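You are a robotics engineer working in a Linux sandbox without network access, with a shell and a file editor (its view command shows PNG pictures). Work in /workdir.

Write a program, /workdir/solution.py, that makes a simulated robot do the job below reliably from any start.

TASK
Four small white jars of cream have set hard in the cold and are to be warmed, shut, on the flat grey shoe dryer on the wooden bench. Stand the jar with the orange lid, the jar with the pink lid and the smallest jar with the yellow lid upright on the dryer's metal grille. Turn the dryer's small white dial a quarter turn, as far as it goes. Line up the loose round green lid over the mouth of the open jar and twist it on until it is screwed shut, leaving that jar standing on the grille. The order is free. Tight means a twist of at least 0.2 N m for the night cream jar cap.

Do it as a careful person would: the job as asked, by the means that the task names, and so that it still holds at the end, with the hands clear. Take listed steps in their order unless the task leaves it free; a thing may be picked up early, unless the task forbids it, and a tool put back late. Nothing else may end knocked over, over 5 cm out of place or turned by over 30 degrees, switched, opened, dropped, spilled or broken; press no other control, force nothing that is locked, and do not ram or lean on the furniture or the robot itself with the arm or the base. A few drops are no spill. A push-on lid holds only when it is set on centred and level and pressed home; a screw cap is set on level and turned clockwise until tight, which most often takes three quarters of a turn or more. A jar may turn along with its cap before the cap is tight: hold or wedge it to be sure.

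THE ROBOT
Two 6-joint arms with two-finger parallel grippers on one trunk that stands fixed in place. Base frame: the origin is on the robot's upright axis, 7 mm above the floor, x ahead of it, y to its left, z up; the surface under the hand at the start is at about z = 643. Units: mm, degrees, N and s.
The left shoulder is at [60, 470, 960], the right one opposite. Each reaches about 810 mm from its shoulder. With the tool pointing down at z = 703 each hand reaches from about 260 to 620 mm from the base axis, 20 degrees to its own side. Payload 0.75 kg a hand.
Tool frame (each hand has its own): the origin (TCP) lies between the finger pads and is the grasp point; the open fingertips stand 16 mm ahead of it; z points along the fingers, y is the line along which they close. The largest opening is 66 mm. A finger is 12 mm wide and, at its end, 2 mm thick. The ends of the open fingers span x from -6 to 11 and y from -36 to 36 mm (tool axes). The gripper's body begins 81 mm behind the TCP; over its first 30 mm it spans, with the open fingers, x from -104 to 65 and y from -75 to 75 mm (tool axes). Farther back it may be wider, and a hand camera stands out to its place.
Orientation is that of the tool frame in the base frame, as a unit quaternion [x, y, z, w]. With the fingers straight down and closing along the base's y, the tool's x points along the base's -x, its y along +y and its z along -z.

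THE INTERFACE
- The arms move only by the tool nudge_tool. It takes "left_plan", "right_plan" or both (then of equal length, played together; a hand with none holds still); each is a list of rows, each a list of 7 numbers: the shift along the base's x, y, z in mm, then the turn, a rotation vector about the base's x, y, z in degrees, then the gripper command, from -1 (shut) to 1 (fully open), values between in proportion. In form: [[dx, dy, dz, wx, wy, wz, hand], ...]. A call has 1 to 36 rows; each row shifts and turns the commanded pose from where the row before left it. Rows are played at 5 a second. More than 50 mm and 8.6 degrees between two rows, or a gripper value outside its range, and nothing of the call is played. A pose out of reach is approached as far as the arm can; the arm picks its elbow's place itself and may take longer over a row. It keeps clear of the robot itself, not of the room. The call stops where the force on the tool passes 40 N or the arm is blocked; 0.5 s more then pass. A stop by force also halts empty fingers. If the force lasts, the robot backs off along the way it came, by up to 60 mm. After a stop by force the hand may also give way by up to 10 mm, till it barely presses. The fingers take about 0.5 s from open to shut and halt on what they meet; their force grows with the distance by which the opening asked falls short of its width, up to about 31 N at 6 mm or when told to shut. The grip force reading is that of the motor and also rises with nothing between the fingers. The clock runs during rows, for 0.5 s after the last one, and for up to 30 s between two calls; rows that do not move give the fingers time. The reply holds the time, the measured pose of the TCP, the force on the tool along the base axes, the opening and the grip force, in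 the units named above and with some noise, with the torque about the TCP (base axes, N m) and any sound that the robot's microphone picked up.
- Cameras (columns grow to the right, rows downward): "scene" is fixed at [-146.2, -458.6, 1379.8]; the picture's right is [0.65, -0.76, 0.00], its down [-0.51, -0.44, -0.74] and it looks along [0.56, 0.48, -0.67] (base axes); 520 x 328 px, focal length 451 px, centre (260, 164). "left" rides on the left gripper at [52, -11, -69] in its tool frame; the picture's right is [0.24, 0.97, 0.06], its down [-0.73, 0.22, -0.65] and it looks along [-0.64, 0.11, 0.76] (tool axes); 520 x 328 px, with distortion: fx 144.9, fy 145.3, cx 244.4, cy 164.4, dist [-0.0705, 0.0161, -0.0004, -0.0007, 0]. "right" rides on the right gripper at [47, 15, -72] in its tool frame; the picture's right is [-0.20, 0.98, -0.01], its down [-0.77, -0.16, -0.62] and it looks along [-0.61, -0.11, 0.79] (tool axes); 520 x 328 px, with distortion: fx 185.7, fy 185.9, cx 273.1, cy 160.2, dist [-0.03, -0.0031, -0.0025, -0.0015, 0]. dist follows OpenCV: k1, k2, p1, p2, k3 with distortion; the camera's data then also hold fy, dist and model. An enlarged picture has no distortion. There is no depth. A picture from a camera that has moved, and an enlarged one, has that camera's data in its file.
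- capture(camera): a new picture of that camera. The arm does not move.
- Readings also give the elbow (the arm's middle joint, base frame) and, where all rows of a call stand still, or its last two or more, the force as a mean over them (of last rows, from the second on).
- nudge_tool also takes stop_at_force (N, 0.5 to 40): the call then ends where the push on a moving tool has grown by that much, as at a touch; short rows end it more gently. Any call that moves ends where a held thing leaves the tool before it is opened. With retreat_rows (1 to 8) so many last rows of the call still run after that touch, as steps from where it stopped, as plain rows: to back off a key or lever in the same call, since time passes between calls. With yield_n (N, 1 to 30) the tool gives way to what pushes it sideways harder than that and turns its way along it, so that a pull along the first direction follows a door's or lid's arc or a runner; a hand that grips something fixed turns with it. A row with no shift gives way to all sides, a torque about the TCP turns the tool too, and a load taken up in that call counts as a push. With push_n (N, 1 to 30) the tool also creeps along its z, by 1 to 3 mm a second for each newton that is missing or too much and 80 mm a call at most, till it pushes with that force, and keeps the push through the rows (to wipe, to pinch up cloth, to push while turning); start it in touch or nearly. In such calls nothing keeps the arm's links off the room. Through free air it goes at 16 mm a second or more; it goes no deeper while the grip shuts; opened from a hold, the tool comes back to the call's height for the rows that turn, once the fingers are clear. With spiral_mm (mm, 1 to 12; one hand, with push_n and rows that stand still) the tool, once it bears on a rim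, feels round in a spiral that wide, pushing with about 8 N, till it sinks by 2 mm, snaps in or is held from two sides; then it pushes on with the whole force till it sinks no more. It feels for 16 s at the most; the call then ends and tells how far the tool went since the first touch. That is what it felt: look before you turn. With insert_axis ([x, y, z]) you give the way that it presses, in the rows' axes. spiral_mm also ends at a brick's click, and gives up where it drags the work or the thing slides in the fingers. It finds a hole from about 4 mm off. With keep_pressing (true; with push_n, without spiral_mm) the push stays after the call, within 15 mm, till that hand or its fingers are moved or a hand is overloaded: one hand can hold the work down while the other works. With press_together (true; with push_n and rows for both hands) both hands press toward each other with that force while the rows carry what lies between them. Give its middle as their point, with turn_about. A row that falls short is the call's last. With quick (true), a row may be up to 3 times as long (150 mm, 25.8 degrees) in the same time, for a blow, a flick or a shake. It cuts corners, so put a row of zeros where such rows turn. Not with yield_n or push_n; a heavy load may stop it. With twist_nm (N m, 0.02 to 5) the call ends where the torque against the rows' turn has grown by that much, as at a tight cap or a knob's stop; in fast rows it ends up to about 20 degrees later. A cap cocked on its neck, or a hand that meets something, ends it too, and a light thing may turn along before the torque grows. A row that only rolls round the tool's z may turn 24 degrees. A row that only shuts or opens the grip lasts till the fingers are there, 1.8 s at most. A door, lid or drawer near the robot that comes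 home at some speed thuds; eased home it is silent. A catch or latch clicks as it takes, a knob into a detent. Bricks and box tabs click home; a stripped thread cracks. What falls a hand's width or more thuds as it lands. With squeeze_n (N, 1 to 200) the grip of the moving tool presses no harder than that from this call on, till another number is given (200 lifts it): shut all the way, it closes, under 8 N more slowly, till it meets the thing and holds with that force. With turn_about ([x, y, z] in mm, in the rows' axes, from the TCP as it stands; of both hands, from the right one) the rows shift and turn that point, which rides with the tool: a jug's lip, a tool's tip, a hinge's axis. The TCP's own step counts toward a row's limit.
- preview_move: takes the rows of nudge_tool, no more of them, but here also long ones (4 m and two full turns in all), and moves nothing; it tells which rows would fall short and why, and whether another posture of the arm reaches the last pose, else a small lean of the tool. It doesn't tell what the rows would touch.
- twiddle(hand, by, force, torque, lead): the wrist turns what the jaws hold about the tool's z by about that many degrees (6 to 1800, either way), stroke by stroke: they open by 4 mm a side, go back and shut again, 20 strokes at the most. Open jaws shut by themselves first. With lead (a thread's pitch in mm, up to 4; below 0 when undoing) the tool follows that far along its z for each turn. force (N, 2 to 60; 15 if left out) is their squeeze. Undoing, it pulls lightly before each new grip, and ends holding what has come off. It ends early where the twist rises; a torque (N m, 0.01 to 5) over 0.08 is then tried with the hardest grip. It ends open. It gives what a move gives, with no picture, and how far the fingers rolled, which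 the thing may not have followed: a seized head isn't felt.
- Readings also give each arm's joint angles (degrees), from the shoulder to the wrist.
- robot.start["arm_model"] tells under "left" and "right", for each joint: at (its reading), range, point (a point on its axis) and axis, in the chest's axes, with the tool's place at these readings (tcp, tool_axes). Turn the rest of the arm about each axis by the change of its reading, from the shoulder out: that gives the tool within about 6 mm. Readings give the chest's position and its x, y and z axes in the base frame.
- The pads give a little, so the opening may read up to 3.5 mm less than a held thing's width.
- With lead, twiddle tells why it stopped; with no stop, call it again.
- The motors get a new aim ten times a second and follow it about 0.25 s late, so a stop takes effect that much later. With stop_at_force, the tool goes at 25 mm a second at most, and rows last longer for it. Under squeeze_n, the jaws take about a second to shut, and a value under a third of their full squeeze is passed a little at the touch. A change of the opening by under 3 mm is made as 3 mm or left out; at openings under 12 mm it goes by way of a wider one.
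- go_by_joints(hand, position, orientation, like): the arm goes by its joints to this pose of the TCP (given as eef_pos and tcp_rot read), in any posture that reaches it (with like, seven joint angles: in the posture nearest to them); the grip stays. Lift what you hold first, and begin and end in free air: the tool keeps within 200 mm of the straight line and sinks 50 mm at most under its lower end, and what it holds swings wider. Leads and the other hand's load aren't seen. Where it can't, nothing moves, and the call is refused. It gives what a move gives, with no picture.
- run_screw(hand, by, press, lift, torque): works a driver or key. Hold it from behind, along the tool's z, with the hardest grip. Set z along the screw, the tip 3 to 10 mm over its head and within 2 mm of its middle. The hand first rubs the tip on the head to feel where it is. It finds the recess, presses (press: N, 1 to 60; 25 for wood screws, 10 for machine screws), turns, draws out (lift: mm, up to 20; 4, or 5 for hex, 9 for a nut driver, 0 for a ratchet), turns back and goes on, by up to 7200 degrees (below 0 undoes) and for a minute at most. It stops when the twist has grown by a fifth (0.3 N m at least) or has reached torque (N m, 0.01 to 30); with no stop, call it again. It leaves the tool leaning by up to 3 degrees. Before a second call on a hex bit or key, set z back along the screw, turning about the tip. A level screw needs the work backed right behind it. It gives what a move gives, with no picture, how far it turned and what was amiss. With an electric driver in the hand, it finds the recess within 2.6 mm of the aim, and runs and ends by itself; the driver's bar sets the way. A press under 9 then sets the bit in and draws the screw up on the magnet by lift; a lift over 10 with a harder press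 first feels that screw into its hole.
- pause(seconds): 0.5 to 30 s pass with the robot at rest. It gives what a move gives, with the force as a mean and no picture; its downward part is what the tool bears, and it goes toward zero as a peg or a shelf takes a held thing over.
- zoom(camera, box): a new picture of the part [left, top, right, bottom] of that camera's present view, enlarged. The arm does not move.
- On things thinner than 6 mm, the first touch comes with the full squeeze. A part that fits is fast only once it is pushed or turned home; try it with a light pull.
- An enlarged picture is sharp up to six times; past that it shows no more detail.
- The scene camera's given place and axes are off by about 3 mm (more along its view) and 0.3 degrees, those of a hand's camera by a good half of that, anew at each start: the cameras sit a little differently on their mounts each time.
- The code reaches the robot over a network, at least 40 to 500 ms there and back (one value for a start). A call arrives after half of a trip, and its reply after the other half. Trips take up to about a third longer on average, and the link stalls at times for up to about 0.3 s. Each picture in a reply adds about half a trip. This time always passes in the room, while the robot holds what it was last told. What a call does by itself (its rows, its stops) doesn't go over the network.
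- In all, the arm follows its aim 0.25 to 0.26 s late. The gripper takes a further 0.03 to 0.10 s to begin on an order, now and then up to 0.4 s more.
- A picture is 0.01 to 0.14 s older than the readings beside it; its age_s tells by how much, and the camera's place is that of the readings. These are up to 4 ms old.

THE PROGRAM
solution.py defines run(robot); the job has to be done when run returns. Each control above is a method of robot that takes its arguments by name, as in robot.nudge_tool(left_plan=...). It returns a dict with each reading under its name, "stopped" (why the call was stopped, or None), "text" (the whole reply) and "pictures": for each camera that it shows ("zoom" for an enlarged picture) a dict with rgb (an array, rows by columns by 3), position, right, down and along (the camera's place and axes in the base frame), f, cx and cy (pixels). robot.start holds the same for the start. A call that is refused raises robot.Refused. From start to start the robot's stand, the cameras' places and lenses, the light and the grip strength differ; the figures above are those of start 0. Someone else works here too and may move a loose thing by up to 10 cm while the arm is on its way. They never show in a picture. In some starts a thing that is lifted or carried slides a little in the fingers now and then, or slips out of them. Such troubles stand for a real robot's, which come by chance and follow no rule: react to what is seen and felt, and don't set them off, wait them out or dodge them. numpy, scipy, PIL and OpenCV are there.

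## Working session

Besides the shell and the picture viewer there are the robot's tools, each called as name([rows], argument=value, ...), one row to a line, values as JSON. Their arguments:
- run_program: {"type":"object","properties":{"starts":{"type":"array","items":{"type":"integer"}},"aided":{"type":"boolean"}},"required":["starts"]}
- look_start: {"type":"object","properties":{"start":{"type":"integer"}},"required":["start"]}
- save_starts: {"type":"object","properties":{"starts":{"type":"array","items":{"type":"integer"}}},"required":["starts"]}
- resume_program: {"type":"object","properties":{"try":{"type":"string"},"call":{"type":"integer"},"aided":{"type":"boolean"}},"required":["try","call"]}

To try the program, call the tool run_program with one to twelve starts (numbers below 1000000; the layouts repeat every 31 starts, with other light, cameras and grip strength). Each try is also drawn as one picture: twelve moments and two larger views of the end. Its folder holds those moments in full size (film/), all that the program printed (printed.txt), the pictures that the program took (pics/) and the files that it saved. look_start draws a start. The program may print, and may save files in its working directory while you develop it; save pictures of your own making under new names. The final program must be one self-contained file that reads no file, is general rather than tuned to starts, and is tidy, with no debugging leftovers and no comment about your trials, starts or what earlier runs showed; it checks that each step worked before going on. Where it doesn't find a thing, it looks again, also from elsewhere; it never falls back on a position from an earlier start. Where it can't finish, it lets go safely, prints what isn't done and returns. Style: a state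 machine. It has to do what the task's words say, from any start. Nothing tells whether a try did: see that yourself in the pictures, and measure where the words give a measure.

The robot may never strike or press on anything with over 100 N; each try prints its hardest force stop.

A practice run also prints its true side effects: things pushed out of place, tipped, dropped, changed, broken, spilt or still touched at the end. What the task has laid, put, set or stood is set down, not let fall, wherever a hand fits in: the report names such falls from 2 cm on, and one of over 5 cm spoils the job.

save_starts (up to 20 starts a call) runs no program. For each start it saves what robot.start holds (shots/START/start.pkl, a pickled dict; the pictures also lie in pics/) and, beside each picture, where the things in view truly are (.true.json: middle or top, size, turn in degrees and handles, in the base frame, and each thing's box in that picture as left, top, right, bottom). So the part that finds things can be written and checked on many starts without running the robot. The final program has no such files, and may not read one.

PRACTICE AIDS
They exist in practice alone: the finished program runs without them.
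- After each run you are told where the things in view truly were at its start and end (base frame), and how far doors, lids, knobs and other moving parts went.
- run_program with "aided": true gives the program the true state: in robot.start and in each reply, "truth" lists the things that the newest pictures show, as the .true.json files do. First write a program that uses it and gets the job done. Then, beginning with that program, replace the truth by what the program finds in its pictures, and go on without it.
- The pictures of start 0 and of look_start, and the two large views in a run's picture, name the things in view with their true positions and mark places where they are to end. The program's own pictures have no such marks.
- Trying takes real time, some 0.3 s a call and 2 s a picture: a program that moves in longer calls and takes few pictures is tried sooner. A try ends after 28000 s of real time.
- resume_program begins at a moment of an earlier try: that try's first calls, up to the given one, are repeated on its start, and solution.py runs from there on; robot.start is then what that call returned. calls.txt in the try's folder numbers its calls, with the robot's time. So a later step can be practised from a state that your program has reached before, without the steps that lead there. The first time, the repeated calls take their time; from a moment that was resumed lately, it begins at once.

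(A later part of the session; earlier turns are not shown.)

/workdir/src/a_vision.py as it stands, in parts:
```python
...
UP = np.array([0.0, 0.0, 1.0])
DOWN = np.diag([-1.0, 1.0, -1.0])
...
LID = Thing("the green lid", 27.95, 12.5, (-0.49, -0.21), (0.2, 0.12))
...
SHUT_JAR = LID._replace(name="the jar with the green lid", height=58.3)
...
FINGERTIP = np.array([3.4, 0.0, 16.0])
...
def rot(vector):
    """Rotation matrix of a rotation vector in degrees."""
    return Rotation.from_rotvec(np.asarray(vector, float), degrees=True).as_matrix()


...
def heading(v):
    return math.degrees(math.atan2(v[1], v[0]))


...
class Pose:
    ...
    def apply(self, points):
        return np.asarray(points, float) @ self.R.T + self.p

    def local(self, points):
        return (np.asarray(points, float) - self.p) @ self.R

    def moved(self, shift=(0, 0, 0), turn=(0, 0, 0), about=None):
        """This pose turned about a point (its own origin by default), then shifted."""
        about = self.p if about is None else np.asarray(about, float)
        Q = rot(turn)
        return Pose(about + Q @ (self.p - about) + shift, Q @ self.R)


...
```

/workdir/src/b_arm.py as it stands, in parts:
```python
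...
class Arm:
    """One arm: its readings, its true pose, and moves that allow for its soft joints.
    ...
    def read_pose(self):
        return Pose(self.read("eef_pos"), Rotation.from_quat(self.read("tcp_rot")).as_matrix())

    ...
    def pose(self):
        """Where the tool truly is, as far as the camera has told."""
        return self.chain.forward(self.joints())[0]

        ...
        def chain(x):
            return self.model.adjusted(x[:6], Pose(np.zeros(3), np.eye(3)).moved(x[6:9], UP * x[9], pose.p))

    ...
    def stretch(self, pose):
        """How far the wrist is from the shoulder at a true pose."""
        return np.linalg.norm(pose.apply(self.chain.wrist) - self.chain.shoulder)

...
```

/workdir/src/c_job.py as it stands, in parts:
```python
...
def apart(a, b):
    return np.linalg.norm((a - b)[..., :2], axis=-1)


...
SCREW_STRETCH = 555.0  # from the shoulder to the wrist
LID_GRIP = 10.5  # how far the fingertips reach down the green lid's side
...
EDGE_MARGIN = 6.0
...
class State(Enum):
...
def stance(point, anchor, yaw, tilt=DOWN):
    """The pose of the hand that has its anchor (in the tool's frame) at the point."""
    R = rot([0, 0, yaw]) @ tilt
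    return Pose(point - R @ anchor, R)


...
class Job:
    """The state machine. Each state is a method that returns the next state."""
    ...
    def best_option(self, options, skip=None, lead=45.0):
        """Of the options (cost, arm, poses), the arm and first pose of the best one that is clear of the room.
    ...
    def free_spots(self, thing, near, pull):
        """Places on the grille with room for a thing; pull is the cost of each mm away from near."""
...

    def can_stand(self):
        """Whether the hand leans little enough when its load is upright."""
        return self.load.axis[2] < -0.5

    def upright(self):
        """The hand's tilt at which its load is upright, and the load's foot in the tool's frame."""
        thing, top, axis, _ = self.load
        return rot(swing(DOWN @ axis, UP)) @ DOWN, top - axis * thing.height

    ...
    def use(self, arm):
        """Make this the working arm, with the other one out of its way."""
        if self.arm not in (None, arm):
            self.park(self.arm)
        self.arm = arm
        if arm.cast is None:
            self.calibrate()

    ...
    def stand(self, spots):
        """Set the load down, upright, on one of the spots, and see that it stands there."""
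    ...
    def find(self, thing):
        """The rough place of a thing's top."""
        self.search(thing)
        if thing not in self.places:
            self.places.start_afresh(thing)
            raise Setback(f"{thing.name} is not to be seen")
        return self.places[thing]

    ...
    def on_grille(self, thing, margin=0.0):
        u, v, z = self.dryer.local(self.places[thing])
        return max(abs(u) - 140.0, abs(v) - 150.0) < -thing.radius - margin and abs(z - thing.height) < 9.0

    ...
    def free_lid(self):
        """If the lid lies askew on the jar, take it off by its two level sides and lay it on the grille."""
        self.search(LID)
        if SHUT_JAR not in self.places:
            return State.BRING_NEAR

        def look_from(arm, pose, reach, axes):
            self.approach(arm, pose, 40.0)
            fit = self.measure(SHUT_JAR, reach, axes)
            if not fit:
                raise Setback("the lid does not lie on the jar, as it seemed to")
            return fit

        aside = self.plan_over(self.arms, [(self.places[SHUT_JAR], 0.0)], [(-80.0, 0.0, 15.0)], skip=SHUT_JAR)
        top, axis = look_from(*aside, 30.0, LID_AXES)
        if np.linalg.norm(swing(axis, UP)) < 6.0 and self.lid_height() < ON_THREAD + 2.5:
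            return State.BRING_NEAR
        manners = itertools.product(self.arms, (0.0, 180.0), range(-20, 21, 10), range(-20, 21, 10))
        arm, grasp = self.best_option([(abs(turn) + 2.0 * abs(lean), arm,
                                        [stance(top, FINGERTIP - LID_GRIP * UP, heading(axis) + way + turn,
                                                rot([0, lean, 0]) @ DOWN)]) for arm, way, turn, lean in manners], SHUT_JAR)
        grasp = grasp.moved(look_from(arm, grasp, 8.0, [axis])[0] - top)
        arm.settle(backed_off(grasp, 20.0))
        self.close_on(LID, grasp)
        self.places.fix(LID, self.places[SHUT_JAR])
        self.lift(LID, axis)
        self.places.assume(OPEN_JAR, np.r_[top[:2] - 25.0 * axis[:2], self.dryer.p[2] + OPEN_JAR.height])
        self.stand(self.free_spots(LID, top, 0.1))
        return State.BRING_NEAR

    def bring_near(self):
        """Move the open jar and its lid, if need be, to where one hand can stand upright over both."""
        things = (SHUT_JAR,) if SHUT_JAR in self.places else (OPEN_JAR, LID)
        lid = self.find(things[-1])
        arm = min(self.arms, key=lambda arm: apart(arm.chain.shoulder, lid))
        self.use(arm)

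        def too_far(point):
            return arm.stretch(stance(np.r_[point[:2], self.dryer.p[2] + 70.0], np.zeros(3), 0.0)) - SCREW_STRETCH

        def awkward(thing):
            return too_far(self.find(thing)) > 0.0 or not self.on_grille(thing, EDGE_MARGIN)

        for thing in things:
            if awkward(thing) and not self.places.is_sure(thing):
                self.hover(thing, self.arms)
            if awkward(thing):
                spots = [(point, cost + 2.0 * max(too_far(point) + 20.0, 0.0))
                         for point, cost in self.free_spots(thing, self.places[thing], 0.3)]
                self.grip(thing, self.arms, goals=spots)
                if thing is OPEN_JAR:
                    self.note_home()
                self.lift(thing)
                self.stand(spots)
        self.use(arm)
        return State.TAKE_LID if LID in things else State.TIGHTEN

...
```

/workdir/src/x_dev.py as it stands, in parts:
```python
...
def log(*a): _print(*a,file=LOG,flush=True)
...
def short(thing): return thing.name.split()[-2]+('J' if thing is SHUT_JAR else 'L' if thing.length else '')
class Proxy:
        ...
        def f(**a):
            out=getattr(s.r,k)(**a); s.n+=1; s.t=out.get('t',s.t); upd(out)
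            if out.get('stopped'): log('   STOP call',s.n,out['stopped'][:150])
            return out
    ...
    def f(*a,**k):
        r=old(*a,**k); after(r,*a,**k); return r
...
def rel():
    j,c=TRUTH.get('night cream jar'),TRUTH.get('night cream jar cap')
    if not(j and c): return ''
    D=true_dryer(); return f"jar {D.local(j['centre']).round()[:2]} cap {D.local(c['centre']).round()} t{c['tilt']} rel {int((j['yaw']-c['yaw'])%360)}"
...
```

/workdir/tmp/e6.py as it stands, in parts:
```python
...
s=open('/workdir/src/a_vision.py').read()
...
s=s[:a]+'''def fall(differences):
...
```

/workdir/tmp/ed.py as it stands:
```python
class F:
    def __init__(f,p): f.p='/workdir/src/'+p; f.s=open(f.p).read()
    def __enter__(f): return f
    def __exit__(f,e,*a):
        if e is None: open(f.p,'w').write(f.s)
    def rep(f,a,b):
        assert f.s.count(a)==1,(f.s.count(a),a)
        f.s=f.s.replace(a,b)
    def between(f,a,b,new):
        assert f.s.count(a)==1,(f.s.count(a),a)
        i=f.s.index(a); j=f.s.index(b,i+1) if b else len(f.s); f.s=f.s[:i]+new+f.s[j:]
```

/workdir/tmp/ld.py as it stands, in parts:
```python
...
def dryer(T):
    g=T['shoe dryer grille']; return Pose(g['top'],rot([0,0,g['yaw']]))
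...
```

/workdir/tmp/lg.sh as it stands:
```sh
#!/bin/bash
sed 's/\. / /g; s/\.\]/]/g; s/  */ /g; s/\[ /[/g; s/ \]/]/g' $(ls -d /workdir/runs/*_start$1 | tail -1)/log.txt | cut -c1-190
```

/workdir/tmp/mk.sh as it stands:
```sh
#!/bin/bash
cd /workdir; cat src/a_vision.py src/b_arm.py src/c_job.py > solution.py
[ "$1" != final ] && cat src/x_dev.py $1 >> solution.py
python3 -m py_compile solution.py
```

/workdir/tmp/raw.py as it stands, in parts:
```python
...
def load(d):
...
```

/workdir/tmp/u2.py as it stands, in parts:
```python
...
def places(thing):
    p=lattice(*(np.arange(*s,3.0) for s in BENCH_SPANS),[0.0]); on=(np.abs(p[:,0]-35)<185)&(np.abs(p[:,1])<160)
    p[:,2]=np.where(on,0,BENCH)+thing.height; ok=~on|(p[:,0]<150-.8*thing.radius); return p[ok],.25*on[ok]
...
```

resume_program(try="046_start210", call=99, aided=true)

```text
start 210: the program ran to its end; ended at 470 s after 201 calls; force stops 1, the hardest at 40 N; side effects: none; picture: runs/049_start210/film.png
truly, at the start (base frame, mm): chest rub jar middle [332.0, -359.0, 666.0], turned -162.0 degrees; shoe dryer grille top [448.0, -55.0, 690.0], turned -86.0 degrees; lip balm jar middle [468.0, -350.0, 655.0], turned 165.0 degrees; face cream jar middle [318.0, 130.0, 665.0], turned -177.0 degrees; shoe dryer dial middle [351.0, -247.0, 740.0], turned to 0.0 degrees (shut 0.0, open 90.0); night cream jar middle [347.0, 18.0, 718.0], turned -176.0 degrees; face cream jar cap middle [318.0, 130.0, 687.0], turned -177.0 degrees; chest rub jar cap middle [332.0, -359.0, 689.0], turned -162.0 degrees; night cream jar cap middle [360.0, -151.0, 697.0], turned -176.0 degrees; rubber duck middle [588.0, 141.0, 678.0], turned -176.0 degrees; shoe dryer middle [450.0, -90.0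, 685.0], turned -86.0 degrees; lip balm jar cap middle [468.0, -350.0, 667.0], turned 165.0 degrees; shoe dryer plug middle [690.0, -318.0, 840.0], turned -86.0 degrees; shoe polisher switch middle [390.0, -530.0, 730.0], slid to -0.0 (shut 0.0, open 12.0); shoe polisher middle [474.0, -624.0, 740.0], turned -86.0 degrees; shoe dryer cord middle [665.0, -304.0, 697.0]
truly, at the end (base frame, mm): chest rub jar middle [332.0, -359.0, 666.0], turned -162.0 degrees; shoe dryer grille top [448.0, -55.0, 690.0], turned -86.0 degrees; lip balm jar middle [468.0, -350.0, 655.0], turned 165.0 degrees; face cream jar middle [318.0, 130.0, 665.0], turned -177.0 degrees; shoe dryer dial middle [351.0, -247.0, 740.0], turned to 0.0 degrees (shut 0.0, open 90.0); night cream jar middle [342.0, 0.0, 718.0], turned 14.0 degrees; night cream jar cap middle [342.0, 0.0, 742.0], turned -17.0 degrees; face cream jar cap middle [318.0, 130.0, 687.0], turned -177.0 degrees; shoe dryer middle [450.0, -90.0, 685.0], turned -86.0 degrees; shoe polisher switch middle [390.0, -530.0, 730.0], slid to -0.0 (shut 0.0, open 12.0); rubber duck middle [588.0, 141.0, 678.0], turned -176.0 degrees; chest rub jar cap middle [332.0, -359.0, 689.0], turned -162.0 degrees; shoe polisher middle [474.0, -624.0, 740.0], turned -86.0 degrees; polisher brush middle [479.0, -699.0, 775.0], turned to -0.0 degrees (shut 0.0, open 360.0); lip balm jar cap middle [468.0, -350.0, 667.0], turned 165.0 degrees; shoe dryer plug middle [690.0, -318.0, 840.0], turned -86.0 degrees
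truly, parts that move: shoe dryer dial turns from 0 (shut) to 90 (open) degrees: 0 at the start, 0 to 0 on the way, 0 at the end; shoe polisher switch slides from 0 (shut) to 12 (open) mm: -0 at the start, -0 to -0 on the way, -0 at the end; polisher brush turns from 0 (shut) to 360 (open) degrees: -0 at the start, -0 to -0 on the way, -0 at the end
a stroke ends early: stopped in row 5 (left hand): the force on the tool passed its limit at 40 N (the readings are from after the stop); the commanded pose is now the measured one
the lid takes a twist of 0.28 N m
```

```bash
cd /workdir; bash tmp/lg.sh 210 | head -40
```

```text
== FREE_LID call 91 t 0 cpu 1
 plan right [6 -157 78] lean 0 q [59 37 94 1 51 -2] gap 37.0
 correct [-1.6 -0.1 0.8] [0 -0.2 -0.1]
 measure greenJ [-58 -109.1 62.6] err [-6.4 -1.5 -0.7] axis [12.9 -7.6 55] jar [-56 -104] cap [-52 -108 57] t16 rel 242
 plan left [-61 -107 68] lean 0 q [59 53 63 3 63 127] gap 52.0
 correct [0.4 -0.2 -0.3] [0.7 0.4 0.1]
 measure greenJ [-49.1 -108.6 62] err [2.5 -1 -1.2] axis [13.2 -7.8 54.9] jar [-56 -104] cap [-52 -108 57] t16 rel 242
 shut 55.0 grip 24.9
 load [0.8 0.3 6.8] [10.9 -0.3 -56] w 55.2 z 70.7 err [1.5 -1 -1.6]
 plan left [-82 -6 29] lean 11 q [47 58 63 10 48 147] gap 13.0
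 correct [-0.5 -1 -0.6] [-0.1 0.3 -0.1]
 load [1 0.2 6.5] [10.9 -0.3 -56] w 55.2 z 35.3 err [0.8 -0.5 -0.9]
 measure green [-77.8 -4.6 13.2] err [1.7 -0.2 -0.1]
== BRING_NEAR call 126 t 195.3 cpu 2
 plan left [-76 -3 27] lean 8 q [49 60 58 3 53 4] gap 10.0
 correct [-0.1 0.1 0.4] [-0.6 -0.9 -0.1]
 measure green [-79 -5.3 12.3] err [0.5 -0.8 -1]
 measure green [-78.8 -4.4 12.8] err [0.7 0.1 -0.4]
 shut 54.6 grip 24.8
 load [5 0 6.6] [-8.4 0.3 -56.4] w 54.6 z 23.2 err [0.8 0.7 -1.1]
 plan left [-96 -25 30] lean 8 q [49 54 70 5 47 -8] gap 12.0
 correct [-0.8 0.7 -0.1] [-0.2 0.4 -0]
 load [5 -0.1 6.4] [-8.4 0.3 -56.4] w 54.6 z 37.3 err [0.3 -0.4 -0.9]
 measure green [-99.7 -25.5 12.9] err [0.3 -0.4 -0.4]
== TAKE_LID call 156 t 240.3 cpu 4
 plan left [-97 -24 26] lean 0 q [49 61 57 3 62 -6] gap 10.0
 correct [1.3 -1.1 -0.7] [-0 -0.1 0.1]
 measure green [-99.7 -25.4 12.5] err [0.2 -0.4 -0.7]
 measure green [-99.2 -24.4 11.8] err [0.8 0.7 -1.5]
 shut 54.8 grip 24.9
 load [3.3 -0 6.8] [-0.4 -0.1 -57] w 54.8 z 23.7 err [0.9 0.3 -1.5]
== SET_LID call 170 t 258.7 cpu 4
 correct [-1.1 0.2 1.2] [0.6 0.2 0]
 measure open [-55.2 -107.4 54.9] err [0.5 -0.1 -0.1]
 load [3.5 0.2 6.7] [-0.4 -0.1 -57] w 54.6 z 121.6 err [-0.7 -0.8 -0.7]
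 correct [0 -0.8 1.3] [-0.1 -0.1 0]
 hook miss [-1.7 1.8 -2.9] F [-10 15 4] jar [-55 -106] cap [-57 -108 62] t22 rel 132
 hook miss [-0.8 0.5 0.5] F [-10 16 4] jar [-52 -106] cap [-52 -106 62] t15 rel 132
 hook miss [-0.2 0.2 0.2] F [-11 18 4] jar [-50 -105] cap [-50 -104 58] t8 rel 131
 hook miss [0 -0.6 1.5] F [-12 19 5] jar [-47 -103] cap [-49 -104 57] t3 rel 132
```

```bash
cd /workdir/tmp; python3 - <<'E'
from ed import F
with F('c_job.py') as f:
    f.rep('''    def can_stand(self''','''    def overreach(self, arm, point):
        """By how much a place on the grille is too far off for an arm to screw the lid on there."""
        return arm.stretch(stance(np.r_[point[:2], self.dryer.p[2] + 70.0], np.zeros(3), 0.0)) - SCREW_STRETCH

    def handy_spots(self, thing, near, arm):
        """Free places on the grille, those first over which an arm's hand can stand upright."""
        return [(point, cost + 2.0 * max(self.overreach(arm, point) + 20.0, 0.0))
                for point, cost in self.free_spots(thing, near, 0.3)]

    def nearer_arm(self, point):
        return min(self.arms, key=lambda arm: apart(arm.chain.shoulder, point))

    def can_stand(self''')
    f.between('''        lid = self.find(things[-1])''','''        for thing in things:''','''        arm = self.nearer_arm(self.find(things[-1]))
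        self.use(arm)

        def awkward(thing):
            return self.overreach(arm, self.find(thing)) > 0.0 or not self.on_grille(thing, EDGE_MARGIN)

''')
    f.rep('''                spots = [(point, cost + 2.0 * max(too_far(point) + 20.0, 0.0))
                         for point, cost in self.free_spots(thing, self.places[thing], 0.3)]
''','''                spots = self.handy_spots(thing, self.places[thing], arm)
''')
    f.between('''        manners = itertools.product(self.arms, (0.0, 180.0)''','''        grasp = grasp.moved(look_from''','''        options, anchor = [], FINGERTIP - LID_GRIP * UP
        for arm, way, turn, lean in itertools.product(self.arms, (0.0, 180.0), *[range(-20, 21, 10)] * 2):
            grasp = stance(top, anchor, heading(axis) + way + turn, rot([0, lean, 0]) @ DOWN)
            options.append((abs(turn) + 2.0 * abs(lean) + 4.0 * (arm is not self.arm), arm, [grasp]))
        arm, grasp = self.best_option(options, SHUT_JAR)
''')
    f.rep("self.stand(self.free_spots(LID, top, 0.1))","self.stand(self.handy_spots(LID, top, self.nearer_arm(top)))")
E
cat > drop.py <<'E'

VICTIMS=[LID]; DROP={}
_play=Arm.play
def play(s,rows,**o):
    j=JOB
    if j.load is not None and j.arm is s and STATE[0] in (State.SET_LID,State.TAKE_LID,State.STAND_JAR,State.TAKE_JAR,State.BRING_NEAR):
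        if not DROP:
            rng=np.random.default_rng(int(abs(j.dryer.p[0])*100)); DROP.update({v:int(rng.integers(2,45 if v is LID else 32)) for v in VICTIMS})
        th=j.load.thing
        if DROP.get(th):
            if DROP[th]<=len(rows):
                k=DROP[th]; DROP[th]=0; g=min(2*(2*th.radius+3)/66-1,1)
                plan=[[float(x) for x in r]+[-1 if i<k-1 else g] for i,r in enumerate((list(rows)+[np.zeros(6)]*3)[:k+2])]
                r=s.robot.nudge_tool(**{s.name+'_plan':plan}); s.readings.update(r); log('  DROP',short(th),j.dryer.local(s.pose().apply(j.load.top)).round())
                s.robot.nudge_tool(**{s.name+'_plan':[[0,0,0,0,0,0,g]]})
                s.readings.update(s.robot.nudge_tool(**{s.name+'_plan':[[0,0,0,0,0,0,-1]]*2})); s.aim,s.lag=s.read_pose(),np.zeros(6)
                return 'test drop'
            DROP[th]-=len(rows)
    return _play(s,rows,**o)
Arm.play=play
E
cat drop.py > d1.py; cat >> d1.py <<'E'
Job.check_jar=lambda s: State.END
Job.tighten=lambda s: (log('reached TIGHTEN',rel()),State.END)[1]
E
cd ..; bash tmp/mk.sh tmp/d1.py; awk 'length>120' src/[abc]*.py
```

```text
(no output)
```

run_program(starts=[140,141,142,143,144,145,146,147,148,149,150,151], aided=true)

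```text
start 140: the program ran to its end; ended at 197 s after 201 calls; force stops 0; side effects: none; picture: runs/050_start140/film.png
truly, at the start (base frame, mm): chest rub jar middle [278.0, -695.0, 685.0], turned 138.0 degrees; shoe dryer grille top [598.0, -598.0, 710.0], turned -139.0 degrees; lip balm jar middle [350.0, -776.0, 674.0], turned 149.0 degrees; face cream jar middle [672.0, -392.0, 684.0], turned 119.0 degrees; shoe dryer dial middle [386.0, -637.0, 759.0], turned to 0.0 degrees (shut 0.0, open 90.0); night cream jar middle [596.0, -474.0, 737.0], turned 131.0 degrees; night cream jar cap middle [468.0, -586.0, 716.0], turned 131.0 degrees; chest rub jar cap middle [278.0, -695.0, 708.0], turned 138.0 degrees; shoe dryer middle [572.0, -621.0, 705.0], turned -139.0 degrees; face cream jar cap middle [672.0, -392.0, 706.0], turned 119.0 degrees; lip balm jar cap middle [350.0, -776.0, 686.0], turned 149.0 degrees
truly, at the end (base frame, mm): shoe dryer grille top [598.0, -598.0, 710.0], turned -139.0 degrees; face cream jar middle [672.0, -392.0, 684.0], turned 119.0 degrees; shoe dryer dial middle [387.0, -637.0, 759.0], turned to 0.0 degrees (shut 0.0, open 90.0); night cream jar middle [608.0, -521.0, 737.0], turned 85.0 degrees; night cream jar cap middle [608.0, -521.0, 762.0], turned 66.0 degrees; shoe dryer middle [572.0, -621.0, 705.0], turned -139.0 degrees; face cream jar cap middle [672.0, -392.0, 706.0], turned 119.0 degrees; rubber duck middle [837.0, -584.0, 697.0], turned 147.0 degrees; lip balm jar cap middle [350.0, -776.0, 686.0], turned 149.0 degrees; chest rub jar cap middle [278.0, -695.0, 708.0], turned 138.0 degrees
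truly, parts that move: shoe dryer dial turns from 0 (shut) to 90 (open) degrees: 0 at the start, 0 to 0 on the way, 0 at the end
SET_LID: test drop
RECOVER: the green lid has slipped out

start 141: the program ran to its end; ended at 68 s after 51 calls; force stops 0; side effects: none; picture: runs/050_start141/film.png
truly, at the start (base frame, mm): chest rub jar middle [446.0, -604.0, 677.0], turned 170.0 degrees; shoe dryer grille top [570.0, -291.0, 701.0], turned -87.0 degrees; lip balm jar middle [577.0, -592.0, 666.0], turned -175.0 degrees; face cream jar middle [459.0, -104.0, 676.0], turned -180.0 degrees; shoe dryer dial middle [468.0, -481.0, 751.0], turned to 0.0 degrees (shut 0.0, open 90.0); night cream jar middle [472.0, -215.0, 728.0], turned -177.0 degrees; night cream jar cap middle [479.0, -385.0, 708.0], turned -177.0 degrees; face cream jar cap middle [459.0, -104.0, 698.0], turned -180.0 degrees; chest rub jar cap middle [446.0, -604.0, 700.0], turned 170.0 degrees; shoe dryer middle [572.0, -326.0, 696.0], turned -87.0 degrees; lip balm jar cap middle [577.0, -592.0, 678.0], turned -175.0 degrees
truly, at the end (base frame, mm): chest rub jar middle [446.0, -604.0, 677.0], turned 170.0 degrees; shoe dryer grille top [570.0, -291.0, 701.0], turned -87.0 degrees; face cream jar middle [459.0, -104.0, 676.0], turned -180.0 degrees; shoe dryer dial middle [468.0, -481.0, 751.0], turned to 0.0 degrees (shut 0.0, open 90.0); night cream jar middle [501.0, -195.0, 728.0], turned -173.0 degrees; night cream jar cap middle [501.0, -195.0, 756.0], turned -58.0 degrees; face cream jar cap middle [459.0, -104.0, 698.0], turned -180.0 degrees; shoe dryer middle [572.0, -326.0, 696.0], turned -87.0 degrees; chest rub jar cap middle [446.0, -604.0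, 700.0], turned 170.0 degrees; lip balm jar cap middle [577.0, -592.0, 678.0], turned -175.0 degrees; rubber duck middle [743.0, -90.0, 689.0], turned 172.0 degrees
truly, parts that move: shoe dryer dial turns from 0 (shut) to 90 (open) degrees: 0 at the start, 0 to 0 on the way, 0 at the end
SET_LID: test drop
RECOVER: the green lid has slipped out

start 142: the program ran to its end; ended at 136 s after 125 calls; force stops 0; side effects: none; picture: runs/050_start142/film.png
truly, at the start (base frame, mm): chest rub jar middle [276.0, -464.0, 672.0], turned 176.0 degrees; shoe dryer grille top [416.0, -168.0, 696.0], turned -95.0 degrees; lip balm jar middle [372.0, -477.0, 661.0], turned -178.0 degrees; face cream jar middle [315.0, 39.0, 671.0], turned 175.0 degrees; shoe dryer dial middle [292.0, -343.0, 746.0], turned to 0.0 degrees (shut 0.0, open 90.0); night cream jar middle [328.0, -80.0, 723.0], turned 175.0 degrees; face cream jar cap middle [315.0, 39.0, 693.0], turned 175.0 degrees; chest rub jar cap middle [276.0, -464.0, 695.0], turned 176.0 degrees; night cream jar cap middle [314.0, -250.0, 703.0], turned 175.0 degrees; lip balm jar cap middle [372.0, -477.0, 673.0], turned -178.0 degrees; shoe dryer plug middle [616.0, -465.0, 846.0], turned -95.0 degrees; shoe dryer middle [413.0, -203.0, 691.0], turned -95.0 degrees; shoe polisher switch middle [287.0, -629.0, 736.0], slid to -0.0 (shut 0.0, open 12.0); shoe dryer cord middle [593.0, -447.0, 702.0]; shoe polisher middle [355.0, -735.0, 746.0], turned -95.0 degrees; rubber duck middle [545.0, 7.0, 684.0], turned -179.0 degrees
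truly, at the end (base frame, mm): chest rub jar middle [276.0, -464.0, 672.0], turned 176.0 degrees; shoe dryer grille top [416.0, -168.0, 696.0], turned -95.0 degrees; lip balm jar middle [372.0, -477.0, 661.0], turned -178.0 degrees; face cream jar middle [315.0, 39.0, 671.0], turned 175.0 degrees; shoe dryer dial middle [292.0, -343.0, 746.0], turned to 0.0 degrees (shut 0.0, open 90.0); night cream jar middle [324.0, -74.0, 723.0], turned -19.0 degrees; night cream jar cap middle [324.0, -74.0, 750.0], turned 88.0 degrees; face cream jar cap middle [315.0, 39.0, 693.0], turned 175.0 degrees; shoe dryer middle [413.0, -203.0, 691.0], turned -95.0 degrees; rubber duck middle [545.0, 7.0, 684.0], turned -179.0 degrees; chest rub jar cap middle [276.0, -464.0, 695.0], turned 176.0 degrees; lip balm jar cap middle [372.0, -477.0, 673.0], turned -178.0 degrees
truly, parts that move: shoe dryer dial turns from 0 (shut) to 90 (open) degrees: 0 at the start, 0 to 0 on the way, 0 at the end; shoe polisher switch slides from 0 (shut) to 12 (open) mm: -0 at the start, -0 to -0 on the way, -0 at the end; polisher brush turns from 0 (shut) to 360 (open) degrees: 0 at the start, 0 to 0 on the way, 0 at the end
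SET_LID: test drop
RECOVER: the green lid has slipped out

start 143: the program ran to its end; ended at 86 s after 71 calls; force stops 0; side effects: none; picture: runs/050_start143/film.png
truly, at the start (base frame, mm): chest rub jar middle [441.0, -565.0, 679.0], turned -173.0 degrees; shoe dryer grille top [600.0, -266.0, 703.0], turned -96.0 degrees; lip balm jar middle [544.0, -568.0, 668.0], turned 157.0 degrees; face cream jar middle [513.0, -64.0, 678.0], turned 179.0 degrees; shoe dryer dial middle [472.0, -439.0, 753.0], turned to 0.0 degrees (shut 0.0, open 90.0); night cream jar middle [514.0, -177.0, 730.0], turned 174.0 degrees; face cream jar cap middle [513.0, -64.0, 700.0], turned 179.0 degrees; chest rub jar cap middle [441.0, -565.0, 702.0], turned -173.0 degrees; night cream jar cap middle [497.0, -346.0, 709.0], turned 174.0 degrees; lip balm jar cap middle [544.0, -568.0, 680.0], turned 157.0 degrees; shoe dryer middle [597.0, -301.0, 698.0], turned -96.0 degrees
truly, at the end (base frame, mm): shoe dryer grille top [600.0, -266.0, 703.0], turned -96.0 degrees; face cream jar middle [513.0, -64.0, 678.0], turned 179.0 degrees; night cream jar middle [540.0, -237.0, 730.0], turned 104.0 degrees; night cream jar cap middle [539.0, -237.0, 758.0], turned -157.0 degrees; shoe dryer middle [597.0, -301.0, 698.0], turned -96.0 degrees; face cream jar cap middle [513.0, -64.0, 700.0], turned 179.0 degrees; rubber duck middle [801.0, -108.0, 691.0], turned 179.0 degrees; lip balm jar cap middle [544.0, -568.0, 680.0], turned 157.0 degrees; shoe dryer cord middle [771.0, -549.0, 709.0]; shoe dryer plug middle [794.0, -568.0, 853.0], turned -96.0 degrees
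truly, parts that move: shoe dryer dial turns from 0 (shut) to 90 (open) degrees: 0 at the start, 0 to 0 on the way, 0 at the end
SET_LID: test drop
RECOVER: the green lid has slipped out

start 144: the program ran to its end; ended at 57 s after 53 calls; force stops 0; side effects: cap of jar on the floor; picture: runs/050_start144/film.png
truly, at the start (base frame, mm): chest rub jar middle [445.0, -526.0, 677.0], turned 176.0 degrees; shoe dryer grille top [560.0, -238.0, 701.0], turned -89.0 degrees; lip balm jar middle [554.0, -544.0, 666.0], turned -175.0 degrees; face cream jar middle [448.0, -41.0, 676.0], turned -179.0 degrees; shoe dryer dial middle [453.0, -425.0, 751.0], turned to 0.0 degrees (shut 0.0, open 90.0); night cream jar middle [464.0, -160.0, 728.0], turned -179.0 degrees; face cream jar cap middle [448.0, -41.0, 698.0], turned -179.0 degrees; shoe polisher switch middle [477.0, -709.0, 741.0], slid to -0.0 (shut 0.0, open 12.0); polisher brush middle [557.0, -882.0, 786.0], turned to 0.0 degrees (shut 0.0, open 360.0); shoe polisher middle [555.0, -808.0, 751.0], turned -89.0 degrees; chest rub jar cap middle [445.0, -526.0, 700.0], turned 176.0 degrees; night cream jar cap middle [467.0, -330.0, 707.0], turned -179.0 degrees
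truly, at the end (base frame, mm): chest rub jar middle [445.0, -526.0, 677.0], turned 176.0 degrees; shoe dryer grille top [560.0, -238.0, 701.0], turned -89.0 degrees; lip balm jar middle [554.0, -544.0, 666.0], turned -175.0 degrees; face cream jar middle [448.0, -41.0, 676.0], turned -179.0 degrees; shoe dryer dial middle [453.0, -425.0, 751.0], turned to 0.0 degrees (shut 0.0, open 90.0); night cream jar middle [464.0, -160.0, 728.0], turned -179.0 degrees; face cream jar cap middle [448.0, -41.0, 698.0], turned -179.0 degrees; shoe dryer middle [561.0, -273.0, 696.0], turned -89.0 degrees; chest rub jar cap middle [445.0, -526.0, 700.0], turned 176.0 degrees; rubber duck middle [688.0, -43.0, 689.0], turned 163.0 degrees; lip balm jar cap middle [554.0, -544.0, 678.0], turned -175.0 degrees
truly, parts that move: shoe dryer dial turns from 0 (shut) to 90 (open) degrees: 0 at the start, 0 to 0 on the way, 0 at the end; shoe polisher switch slides from 0 (shut) to 12 (open) mm: -0 at the start, -0 to -0 on the way, -0 at the end; polisher brush turns from 0 (shut) to 360 (open) degrees: 0 at the start, 0 to 0 on the way, 0 at the end
SET_LID: test drop
RECOVER: the green lid has slipped out
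FREE_LID: the lid does not lie on the jar, as it seemed to

start 145: the program ran to its end; ended at 63 s after 52 calls; force stops 0; side effects: none; picture: runs/050_start145/film.png
truly, at the start (base frame, mm): chest rub jar middle [317.0, -428.0, 666.0], turned 173.0 degrees; shoe dryer grille top [469.0, -149.0, 690.0], turned -94.0 degrees; lip balm jar middle [426.0, -444.0, 655.0], turned 174.0 degrees; face cream jar middle [373.0, 48.0, 665.0], turned 178.0 degrees; shoe dryer dial middle [347.0, -326.0, 740.0], turned to 0.0 degrees (shut 0.0, open 90.0); night cream jar middle [380.0, -63.0, 717.0], turned 176.0 degrees; chest rub jar cap middle [317.0, -428.0, 689.0], turned 173.0 degrees; face cream jar cap middle [373.0, 48.0, 687.0], turned 178.0 degrees; lip balm jar cap middle [426.0, -444.0, 667.0], turned 174.0 degrees; shoe polisher switch middle [347.0, -612.0, 730.0], slid to -0.0 (shut 0.0, open 12.0); night cream jar cap middle [368.0, -233.0, 696.0], turned 176.0 degrees; shoe dryer plug middle [674.0, -443.0, 840.0], turned -94.0 degrees; shoe polisher middle [417.0, -717.0, 740.0], turned -94.0 degrees; shoe dryer middle [467.0, -184.0, 685.0], turned -94.0 degrees; shoe dryer cord middle [650.0, -426.0, 696.0]; rubber duck middle [646.0, 26.0, 678.0], turned -174.0 degrees
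truly, at the end (base frame, mm): chest rub jar middle [317.0, -428.0, 666.0], turned 173.0 degrees; shoe dryer grille top [469.0, -149.0, 690.0], turned -94.0 degrees; face cream jar middle [373.0, 48.0, 665.0], turned 178.0 degrees; shoe dryer dial middle [347.0, -326.0, 740.0], turned to 0.0 degrees (shut 0.0, open 90.0); night cream jar middle [380.0, -63.0, 717.0], turned 176.0 degrees; night cream jar cap middle [330.0, -124.0, 696.0], turned 2.0 degrees; shoe dryer middle [467.0, -184.0, 685.0], turned -94.0 degrees; face cream jar cap middle [373.0, 48.0, 687.0], turned 178.0 degrees; lip balm jar cap middle [426.0, -444.0, 667.0], turned 174.0 degrees; rubber duck middle [646.0, 26.0, 678.0], turned -174.0 degrees
truly, parts that move: shoe dryer dial turns from 0 (shut) to 90 (open) degrees: 0 at the start, 0 to 0 on the way, 0 at the end; shoe polisher switch slides from 0 (shut) to 12 (open) mm: -0 at the start, -0 to -0 on the way, -0 at the end; polisher brush turns from 0 (shut) to 360 (open) degrees: 0 at the start, 0 to 0 on the way, 0 at the end
SET_LID: test drop
RECOVER: the green lid has slipped out
FREE_LID: the lid does not lie on the jar, as it seemed to

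start 146: the program ran to its end; ended at 114 s after 115 calls; force stops 0; side effects: cap of jar on the floor; picture: runs/050_start146/film.png
truly, at the start (base frame, mm): chest rub jar middle [275.0, -734.0, 682.0], turned 128.0 degrees; shoe dryer grille top [580.0, -590.0, 707.0], turned -131.0 degrees; lip balm jar middle [366.0, -797.0, 671.0], turned 125.0 degrees; face cream jar middle [623.0, -374.0, 681.0], turned 136.0 degrees; shoe dryer dial middle [376.0, -659.0, 756.0], turned to 0.0 degrees (shut 0.0, open 90.0); night cream jar middle [560.0, -467.0, 734.0], turned 139.0 degrees; night cream jar cap middle [449.0, -596.0, 713.0], turned 139.0 degrees; shoe dryer middle [557.0, -617.0, 702.0], turned -131.0 degrees; face cream jar cap middle [623.0, -374.0, 703.0], turned 136.0 degrees; chest rub jar cap middle [275.0, -734.0, 705.0], turned 128.0 degrees; lip balm jar cap middle [366.0, -797.0, 683.0], turned 125.0 degrees
truly, at the end (base frame, mm): chest rub jar middle [275.0, -734.0, 682.0], turned 128.0 degrees; shoe dryer grille top [580.0, -590.0, 707.0], turned -131.0 degrees; lip balm jar middle [366.0, -797.0, 671.0], turned 125.0 degrees; face cream jar middle [623.0, -374.0, 681.0], turned 136.0 degrees; shoe dryer dial middle [376.0, -659.0, 756.0], turned to 0.0 degrees (shut 0.0, open 90.0); night cream jar middle [560.0, -467.0, 734.0], turned 139.0 degrees; shoe dryer middle [557.0, -617.0, 702.0], turned -131.0 degrees; face cream jar cap middle [623.0, -374.0, 703.0], turned 136.0 degrees; rubber duck middle [806.0, -530.0, 694.0], turned 133.0 degrees; shoe dryer plug middle [566.0, -948.0, 857.0], turned -131.0 degrees; lip balm jar cap middle [366.0, -797.0, 683.0], turned 125.0 degrees; shoe dryer cord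 middle [558.0, -920.0, 713.0]; chest rub jar cap middle [275.0, -734.0, 705.0], turned 128.0 degrees
truly, parts that move: shoe dryer dial turns from 0 (shut) to 90 (open) degrees: 0 at the start, 0 to 0 on the way, 0 at the end; shoe polisher switch slides from 0 (shut) to 12 (open) mm: -0 at the start, -0 to -0 on the way, -0 at the end; polisher brush turns from 0 (shut) to 360 (open) degrees: 0 at the start, 0 to 0 on the way, 0 at the end
SET_LID: test drop
RECOVER: the green lid has slipped out
BRING_NEAR: the green lid is not to be seen

start 147: the program ran to its end; ended at 131 s after 120 calls; force stops 0; side effects: none; picture: runs/050_start147/film.png
truly, at the start (base frame, mm): chest rub jar middle [272.0, -605.0, 683.0], turned 131.0 degrees; shoe dryer grille top [569.0, -458.0, 707.0], turned -130.0 degrees; lip balm jar middle [353.0, -688.0, 672.0], turned 131.0 degrees; face cream jar middle [603.0, -232.0, 682.0], turned 139.0 degrees; shoe dryer dial middle [366.0, -530.0, 757.0], turned to 0.0 degrees (shut 0.0, open 90.0); night cream jar middle [547.0, -336.0, 734.0], turned 140.0 degrees; night cream jar cap middle [438.0, -467.0, 713.0], turned 140.0 degrees; chest rub jar cap middle [272.0, -605.0, 706.0], turned 131.0 degrees; shoe dryer middle [546.0, -485.0, 702.0], turned -130.0 degrees; lip balm jar cap middle [353.0, -688.0, 684.0], turned 131.0 degrees; face cream jar cap middle [603.0, -232.0, 704.0], turned 139.0 degrees; shoe polisher switch middle [197.0, -760.0, 747.0], slid to -0.0 (shut 0.0, open 12.0); shoe dryer plug middle [561.0, -816.0, 857.0], turned -130.0 degrees
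truly, at the end (base frame, mm): chest rub jar middle [272.0, -605.0, 683.0], turned 131.0 degrees; face cream jar middle [603.0, -232.0, 682.0], turned 139.0 degrees; shoe dryer dial middle [366.0, -530.0, 757.0], turned to 0.0 degrees (shut 0.0, open 90.0); night cream jar middle [548.0, -325.0, 734.0], turned 100.0 degrees; night cream jar cap middle [548.0, -325.0, 760.0], turned 74.0 degrees; face cream jar cap middle [603.0, -232.0, 704.0], turned 139.0 degrees; shoe dryer middle [546.0, -485.0, 702.0], turned -130.0 degrees; rubber duck middle [805.0, -415.0, 695.0], turned 140.0 degrees; chest rub jar cap middle [272.0, -605.0, 706.0], turned 131.0 degrees
truly, parts that move: shoe dryer dial turns from 0 (shut) to 90 (open) degrees: 0 at the start, 0 to 0 on the way, 0 at the end; shoe polisher switch slides from 0 (shut) to 12 (open) mm: -0 at the start, -0 to -0 on the way, -0 at the end
SET_LID: test drop
RECOVER: the green lid has slipped out

start 148: the program ran to its end; ended at 266 s after 171 calls; force stops 0; side effects: none; picture: runs/050_start148/film.png
truly, at the start (base frame, mm): chest rub jar middle [332.0, -359.0, 666.0], turned -162.0 degrees; shoe dryer grille top [448.0, -55.0, 690.0], turned -86.0 degrees; lip balm jar middle [468.0, -350.0, 655.0], turned 165.0 degrees; face cream jar middle [318.0, 130.0, 665.0], turned -177.0 degrees; shoe dryer dial middle [351.0, -247.0, 740.0], turned to 0.0 degrees (shut 0.0, open 90.0); night cream jar middle [347.0, 18.0, 718.0], turned -176.0 degrees; chest rub jar cap middle [332.0, -359.0, 689.0], turned -162.0 degrees; shoe dryer middle [450.0, -90.0, 685.0], turned -86.0 degrees; face cream jar cap middle [318.0, 130.0, 687.0], turned -177.0 degrees; lip balm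 jar cap middle [468.0, -350.0, 667.0], turned 165.0 degrees; night cream jar cap middle [360.0, -151.0, 697.0], turned -176.0 degrees; shoe polisher switch middle [390.0, -530.0, 730.0], slid to -0.0 (shut 0.0, open 12.0); rubber duck middle [588.0, 141.0, 678.0], turned -176.0 degrees; shoe polisher middle [474.0, -625.0, 740.0], turned -86.0 degrees; shoe dryer plug middle [690.0, -318.0, 840.0], turned -86.0 degrees; shoe dryer cord middle [664.0, -304.0, 697.0]
truly, at the end (base frame, mm): chest rub jar middle [332.0, -359.0, 666.0], turned -162.0 degrees; shoe dryer grille top [448.0, -55.0, 690.0], turned -86.0 degrees; lip balm jar middle [468.0, -350.0, 655.0], turned 165.0 degrees; face cream jar middle [318.0, 130.0, 665.0], turned -177.0 degrees; shoe dryer dial middle [351.0, -247.0, 740.0], turned to 0.0 degrees (shut 0.0, open 90.0); night cream jar middle [335.0, 2.0, 718.0], turned 72.0 degrees; night cream jar cap middle [335.0, 2.0, 744.0], turned 90.0 degrees; face cream jar cap middle [318.0, 130.0, 687.0], turned -177.0 degrees; shoe dryer middle [450.0, -90.0, 685.0], turned -86.0 degrees; rubber duck middle [588.0, 141.0, 678.0], turned -176.0 degrees; chest rub jar cap middle [332.0, -359.0, 689.0], turned -162.0 degrees; lip balm jar cap middle [468.0, -350.0, 667.0], turned 165.0 degrees
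truly, parts that move: shoe dryer dial turns from 0 (shut) to 90 (open) degrees: 0 at the start, 0 to 0 on the way, 0 at the end; shoe polisher switch slides from 0 (shut) to 12 (open) mm: -0 at the start, -0 to -0 on the way, -0 at the end; polisher brush turns from 0 (shut) to 360 (open) degrees: 0 at the start, 0 to 0 on the way, 0 at the end
SET_LID: test drop
RECOVER: the green lid has slipped out

start 149: the program ran to its end; ended at 94 s after 87 calls; force stops 0; side effects: none; picture: runs/050_start149/film.png
truly, at the start (base frame, mm): chest rub jar middle [336.0, -448.0, 675.0], turned -175.0 degrees; shoe dryer grille top [462.0, -135.0, 699.0], turned -88.0 degrees; lip balm jar middle [462.0, -436.0, 664.0], turned -165.0 degrees; face cream jar middle [333.0, 56.0, 674.0], turned 178.0 degrees; shoe dryer dial middle [357.0, -323.0, 749.0], turned to 0.0 degrees (shut 0.0, open 90.0); night cream jar middle [365.0, -58.0, 726.0], turned -178.0 degrees; face cream jar cap middle [333.0, 56.0, 696.0], turned 178.0 degrees; chest rub jar cap middle [336.0, -448.0, 698.0], turned -175.0 degrees; night cream jar cap middle [369.0, -228.0, 706.0], turned -178.0 degrees; lip balm jar cap middle [462.0, -436.0, 676.0], turned -165.0 degrees; shoe polisher switch middle [382.0, -608.0, 739.0], slid to -0.0 (shut 0.0, open 12.0); shoe dryer middle [463.0, -170.0, 694.0], turned -88.0 degrees; shoe dryer plug middle [692.0, -409.0, 849.0], turned -88.0 degrees; shoe polisher middle [462.0, -705.0, 749.0], turned -88.0 degrees; rubber duck middle [645.0, 56.0, 687.0], turned 159.0 degrees; shoe dryer cord middle [667.0, -394.0, 705.0]
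truly, at the end (base frame, mm): chest rub jar middle [336.0, -448.0, 675.0], turned -175.0 degrees; shoe dryer grille top [462.0, -135.0, 699.0], turned -88.0 degrees; face cream jar middle [333.0, 56.0, 674.0], turned 178.0 degrees; shoe dryer dial middle [357.0, -323.0, 749.0], turned to 0.0 degrees (shut 0.0, open 90.0); night cream jar middle [360.0, -47.0, 726.0], turned 139.0 degrees; night cream jar cap middle [360.0, -47.0, 752.0], turned 70.0 degrees; face cream jar cap middle [333.0, 56.0, 696.0], turned 178.0 degrees; shoe dryer middle [463.0, -170.0, 694.0], turned -88.0 degrees; rubber duck middle [645.0, 56.0, 687.0], turned 159.0 degrees; chest rub jar cap middle [336.0, -448.0, 698.0], turned -175.0 degrees; lip balm jar cap middle [462.0, -436.0, 676.0], turned -165.0 degrees
truly, parts that move: shoe dryer dial turns from 0 (shut) to 90 (open) degrees: 0 at the start, 0 to 0 on the way, 0 at the end; shoe polisher switch slides from 0 (shut) to 12 (open) mm: -0 at the start, -0 to -0 on the way, -0 at the end
SET_LID: test drop
RECOVER: the green lid has slipped out

start 150: the program ran to its end; ended at 94 s after 81 calls; force stops 0; side effects: none; picture: runs/050_start150/film.png
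truly, at the start (base frame, mm): chest rub jar middle [396.0, -373.0, 671.0], turned -160.0 degrees; shoe dryer grille top [509.0, -80.0, 695.0], turned -88.0 degrees; lip balm jar middle [499.0, -372.0, 660.0], turned -168.0 degrees; face cream jar middle [384.0, 108.0, 670.0], turned 178.0 degrees; shoe dryer dial middle [406.0, -269.0, 745.0], turned to 0.0 degrees (shut 0.0, open 90.0); night cream jar middle [412.0, -4.0, 722.0], turned -178.0 degrees; chest rub jar cap middle [396.0, -373.0, 694.0], turned -160.0 degrees; lip balm jar cap middle [499.0, -372.0, 672.0], turned -168.0 degrees; shoe polisher switch middle [434.0, -553.0, 735.0], slid to -0.0 (shut 0.0, open 12.0); night cream jar cap middle [418.0, -173.0, 702.0], turned -178.0 degrees; shoe polisher middle [515.0, -650.0, 745.0], turned -88.0 degrees; shoe dryer plug middle [742.0, -352.0, 845.0], turned -88.0 degrees; face cream jar cap middle [384.0, 108.0, 692.0], turned 178.0 degrees; shoe dryer middle [511.0, -115.0, 690.0], turned -88.0 degrees; shoe dryer cord middle [717.0, -337.0, 701.0]; polisher brush middle [517.0, -725.0, 780.0], turned to 0.0 degrees (shut 0.0, open 360.0)
truly, at the end (base frame, mm): chest rub jar middle [396.0, -373.0, 671.0], turned -160.0 degrees; shoe dryer grille top [509.0, -80.0, 695.0], turned -88.0 degrees; lip balm jar middle [499.0, -372.0, 660.0], turned -168.0 degrees; face cream jar middle [384.0, 108.0, 670.0], turned 178.0 degrees; shoe dryer dial middle [406.0, -269.0, 745.0], turned to 0.0 degrees (shut 0.0, open 90.0); night cream jar middle [418.0, -27.0, 722.0], turned -174.0 degrees; night cream jar cap middle [457.0, 27.0, 702.0], turned 7.0 degrees; shoe dryer middle [511.0, -115.0, 690.0], turned -88.0 degrees; face cream jar cap middle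 [384.0, 108.0, 692.0], turned 178.0 degrees; chest rub jar cap middle [396.0, -373.0, 694.0], turned -160.0 degrees; lip balm jar cap middle [499.0, -372.0, 672.0], turned -168.0 degrees; rubber duck middle [619.0, 113.0, 683.0], turned 157.0 degrees; shoe dryer cord middle [717.0, -337.0, 701.0]
truly, parts that move: shoe dryer dial turns from 0 (shut) to 90 (open) degrees: 0 at the start, 0 to 0 on the way, 0 at the end; shoe polisher switch slides from 0 (shut) to 12 (open) mm: -0 at the start, -0 to -0 on the way, -0 at the end; polisher brush turns from 0 (shut) to 360 (open) degrees: 0 at the start, 0 to 0 on the way, 0 at the end
SET_LID: test drop
RECOVER: the green lid has slipped out
FREE_LID: the lid does not lie on the jar, as it seemed to

start 151: the program ran to its end; ended at 138 s after 119 calls; force stops 0; side effects: none; picture: runs/050_start151/film.png
truly, at the start (base frame, mm): chest rub jar middle [275.0, -586.0, 679.0], turned 144.0 degrees; shoe dryer grille top [562.0, -449.0, 703.0], turned -130.0 degrees; lip balm jar middle [367.0, -676.0, 668.0], turned 130.0 degrees; face cream jar middle [603.0, -233.0, 678.0], turned 144.0 degrees; shoe dryer dial middle [360.0, -521.0, 753.0], turned to 0.0 degrees (shut 0.0, open 90.0); night cream jar middle [540.0, -327.0, 730.0], turned 140.0 degrees; chest rub jar cap middle [275.0, -586.0, 702.0], turned 144.0 degrees; night cream jar cap middle [432.0, -458.0, 710.0], turned 140.0 degrees; lip balm jar cap middle [367.0, -676.0, 680.0], turned 130.0 degrees; shoe dryer middle [540.0, -476.0, 698.0], turned -130.0 degrees; shoe polisher switch middle [192.0, -753.0, 743.0], slid to -0.0 (shut 0.0, open 12.0); shoe dryer plug middle [556.0, -807.0, 853.0], turned -130.0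 degrees; face cream jar cap middle [603.0, -233.0, 700.0], turned 144.0 degrees; shoe polisher middle [188.0, -879.0, 753.0], turned -130.0 degrees; shoe dryer cord middle [547.0, -779.0, 709.0]
truly, at the end (base frame, mm): chest rub jar middle [275.0, -586.0, 679.0], turned 144.0 degrees; lip balm jar middle [367.0, -676.0, 668.0], turned 130.0 degrees; face cream jar middle [603.0, -233.0, 678.0], turned 144.0 degrees; shoe dryer dial middle [360.0, -521.0, 753.0], turned to 0.0 degrees (shut 0.0, open 90.0); night cream jar middle [541.0, -319.0, 730.0], turned 108.0 degrees; night cream jar cap middle [541.0, -319.0, 756.0], turned 44.0 degrees; face cream jar cap middle [603.0, -233.0, 700.0], turned 144.0 degrees; shoe dryer middle [540.0, -476.0, 698.0], turned -130.0 degrees; rubber duck middle [790.0, -392.0, 691.0], turned 139.0 degrees; chest rub jar cap middle [275.0, -586.0, 702.0], turned 144.0 degrees; lip balm jar cap middle [367.0, -676.0, 680.0], turned 130.0 degrees
truly, parts that move: shoe dryer dial turns from 0 (shut) to 90 (open) degrees: 0 at the start, 0 to 0 on the way, 0 at the end; shoe polisher switch slides from 0 (shut) to 12 (open) mm: -0 at the start, -0 to -0 on the way, -0 at the end
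SET_LID: test drop
RECOVER: the green lid has slipped out
```

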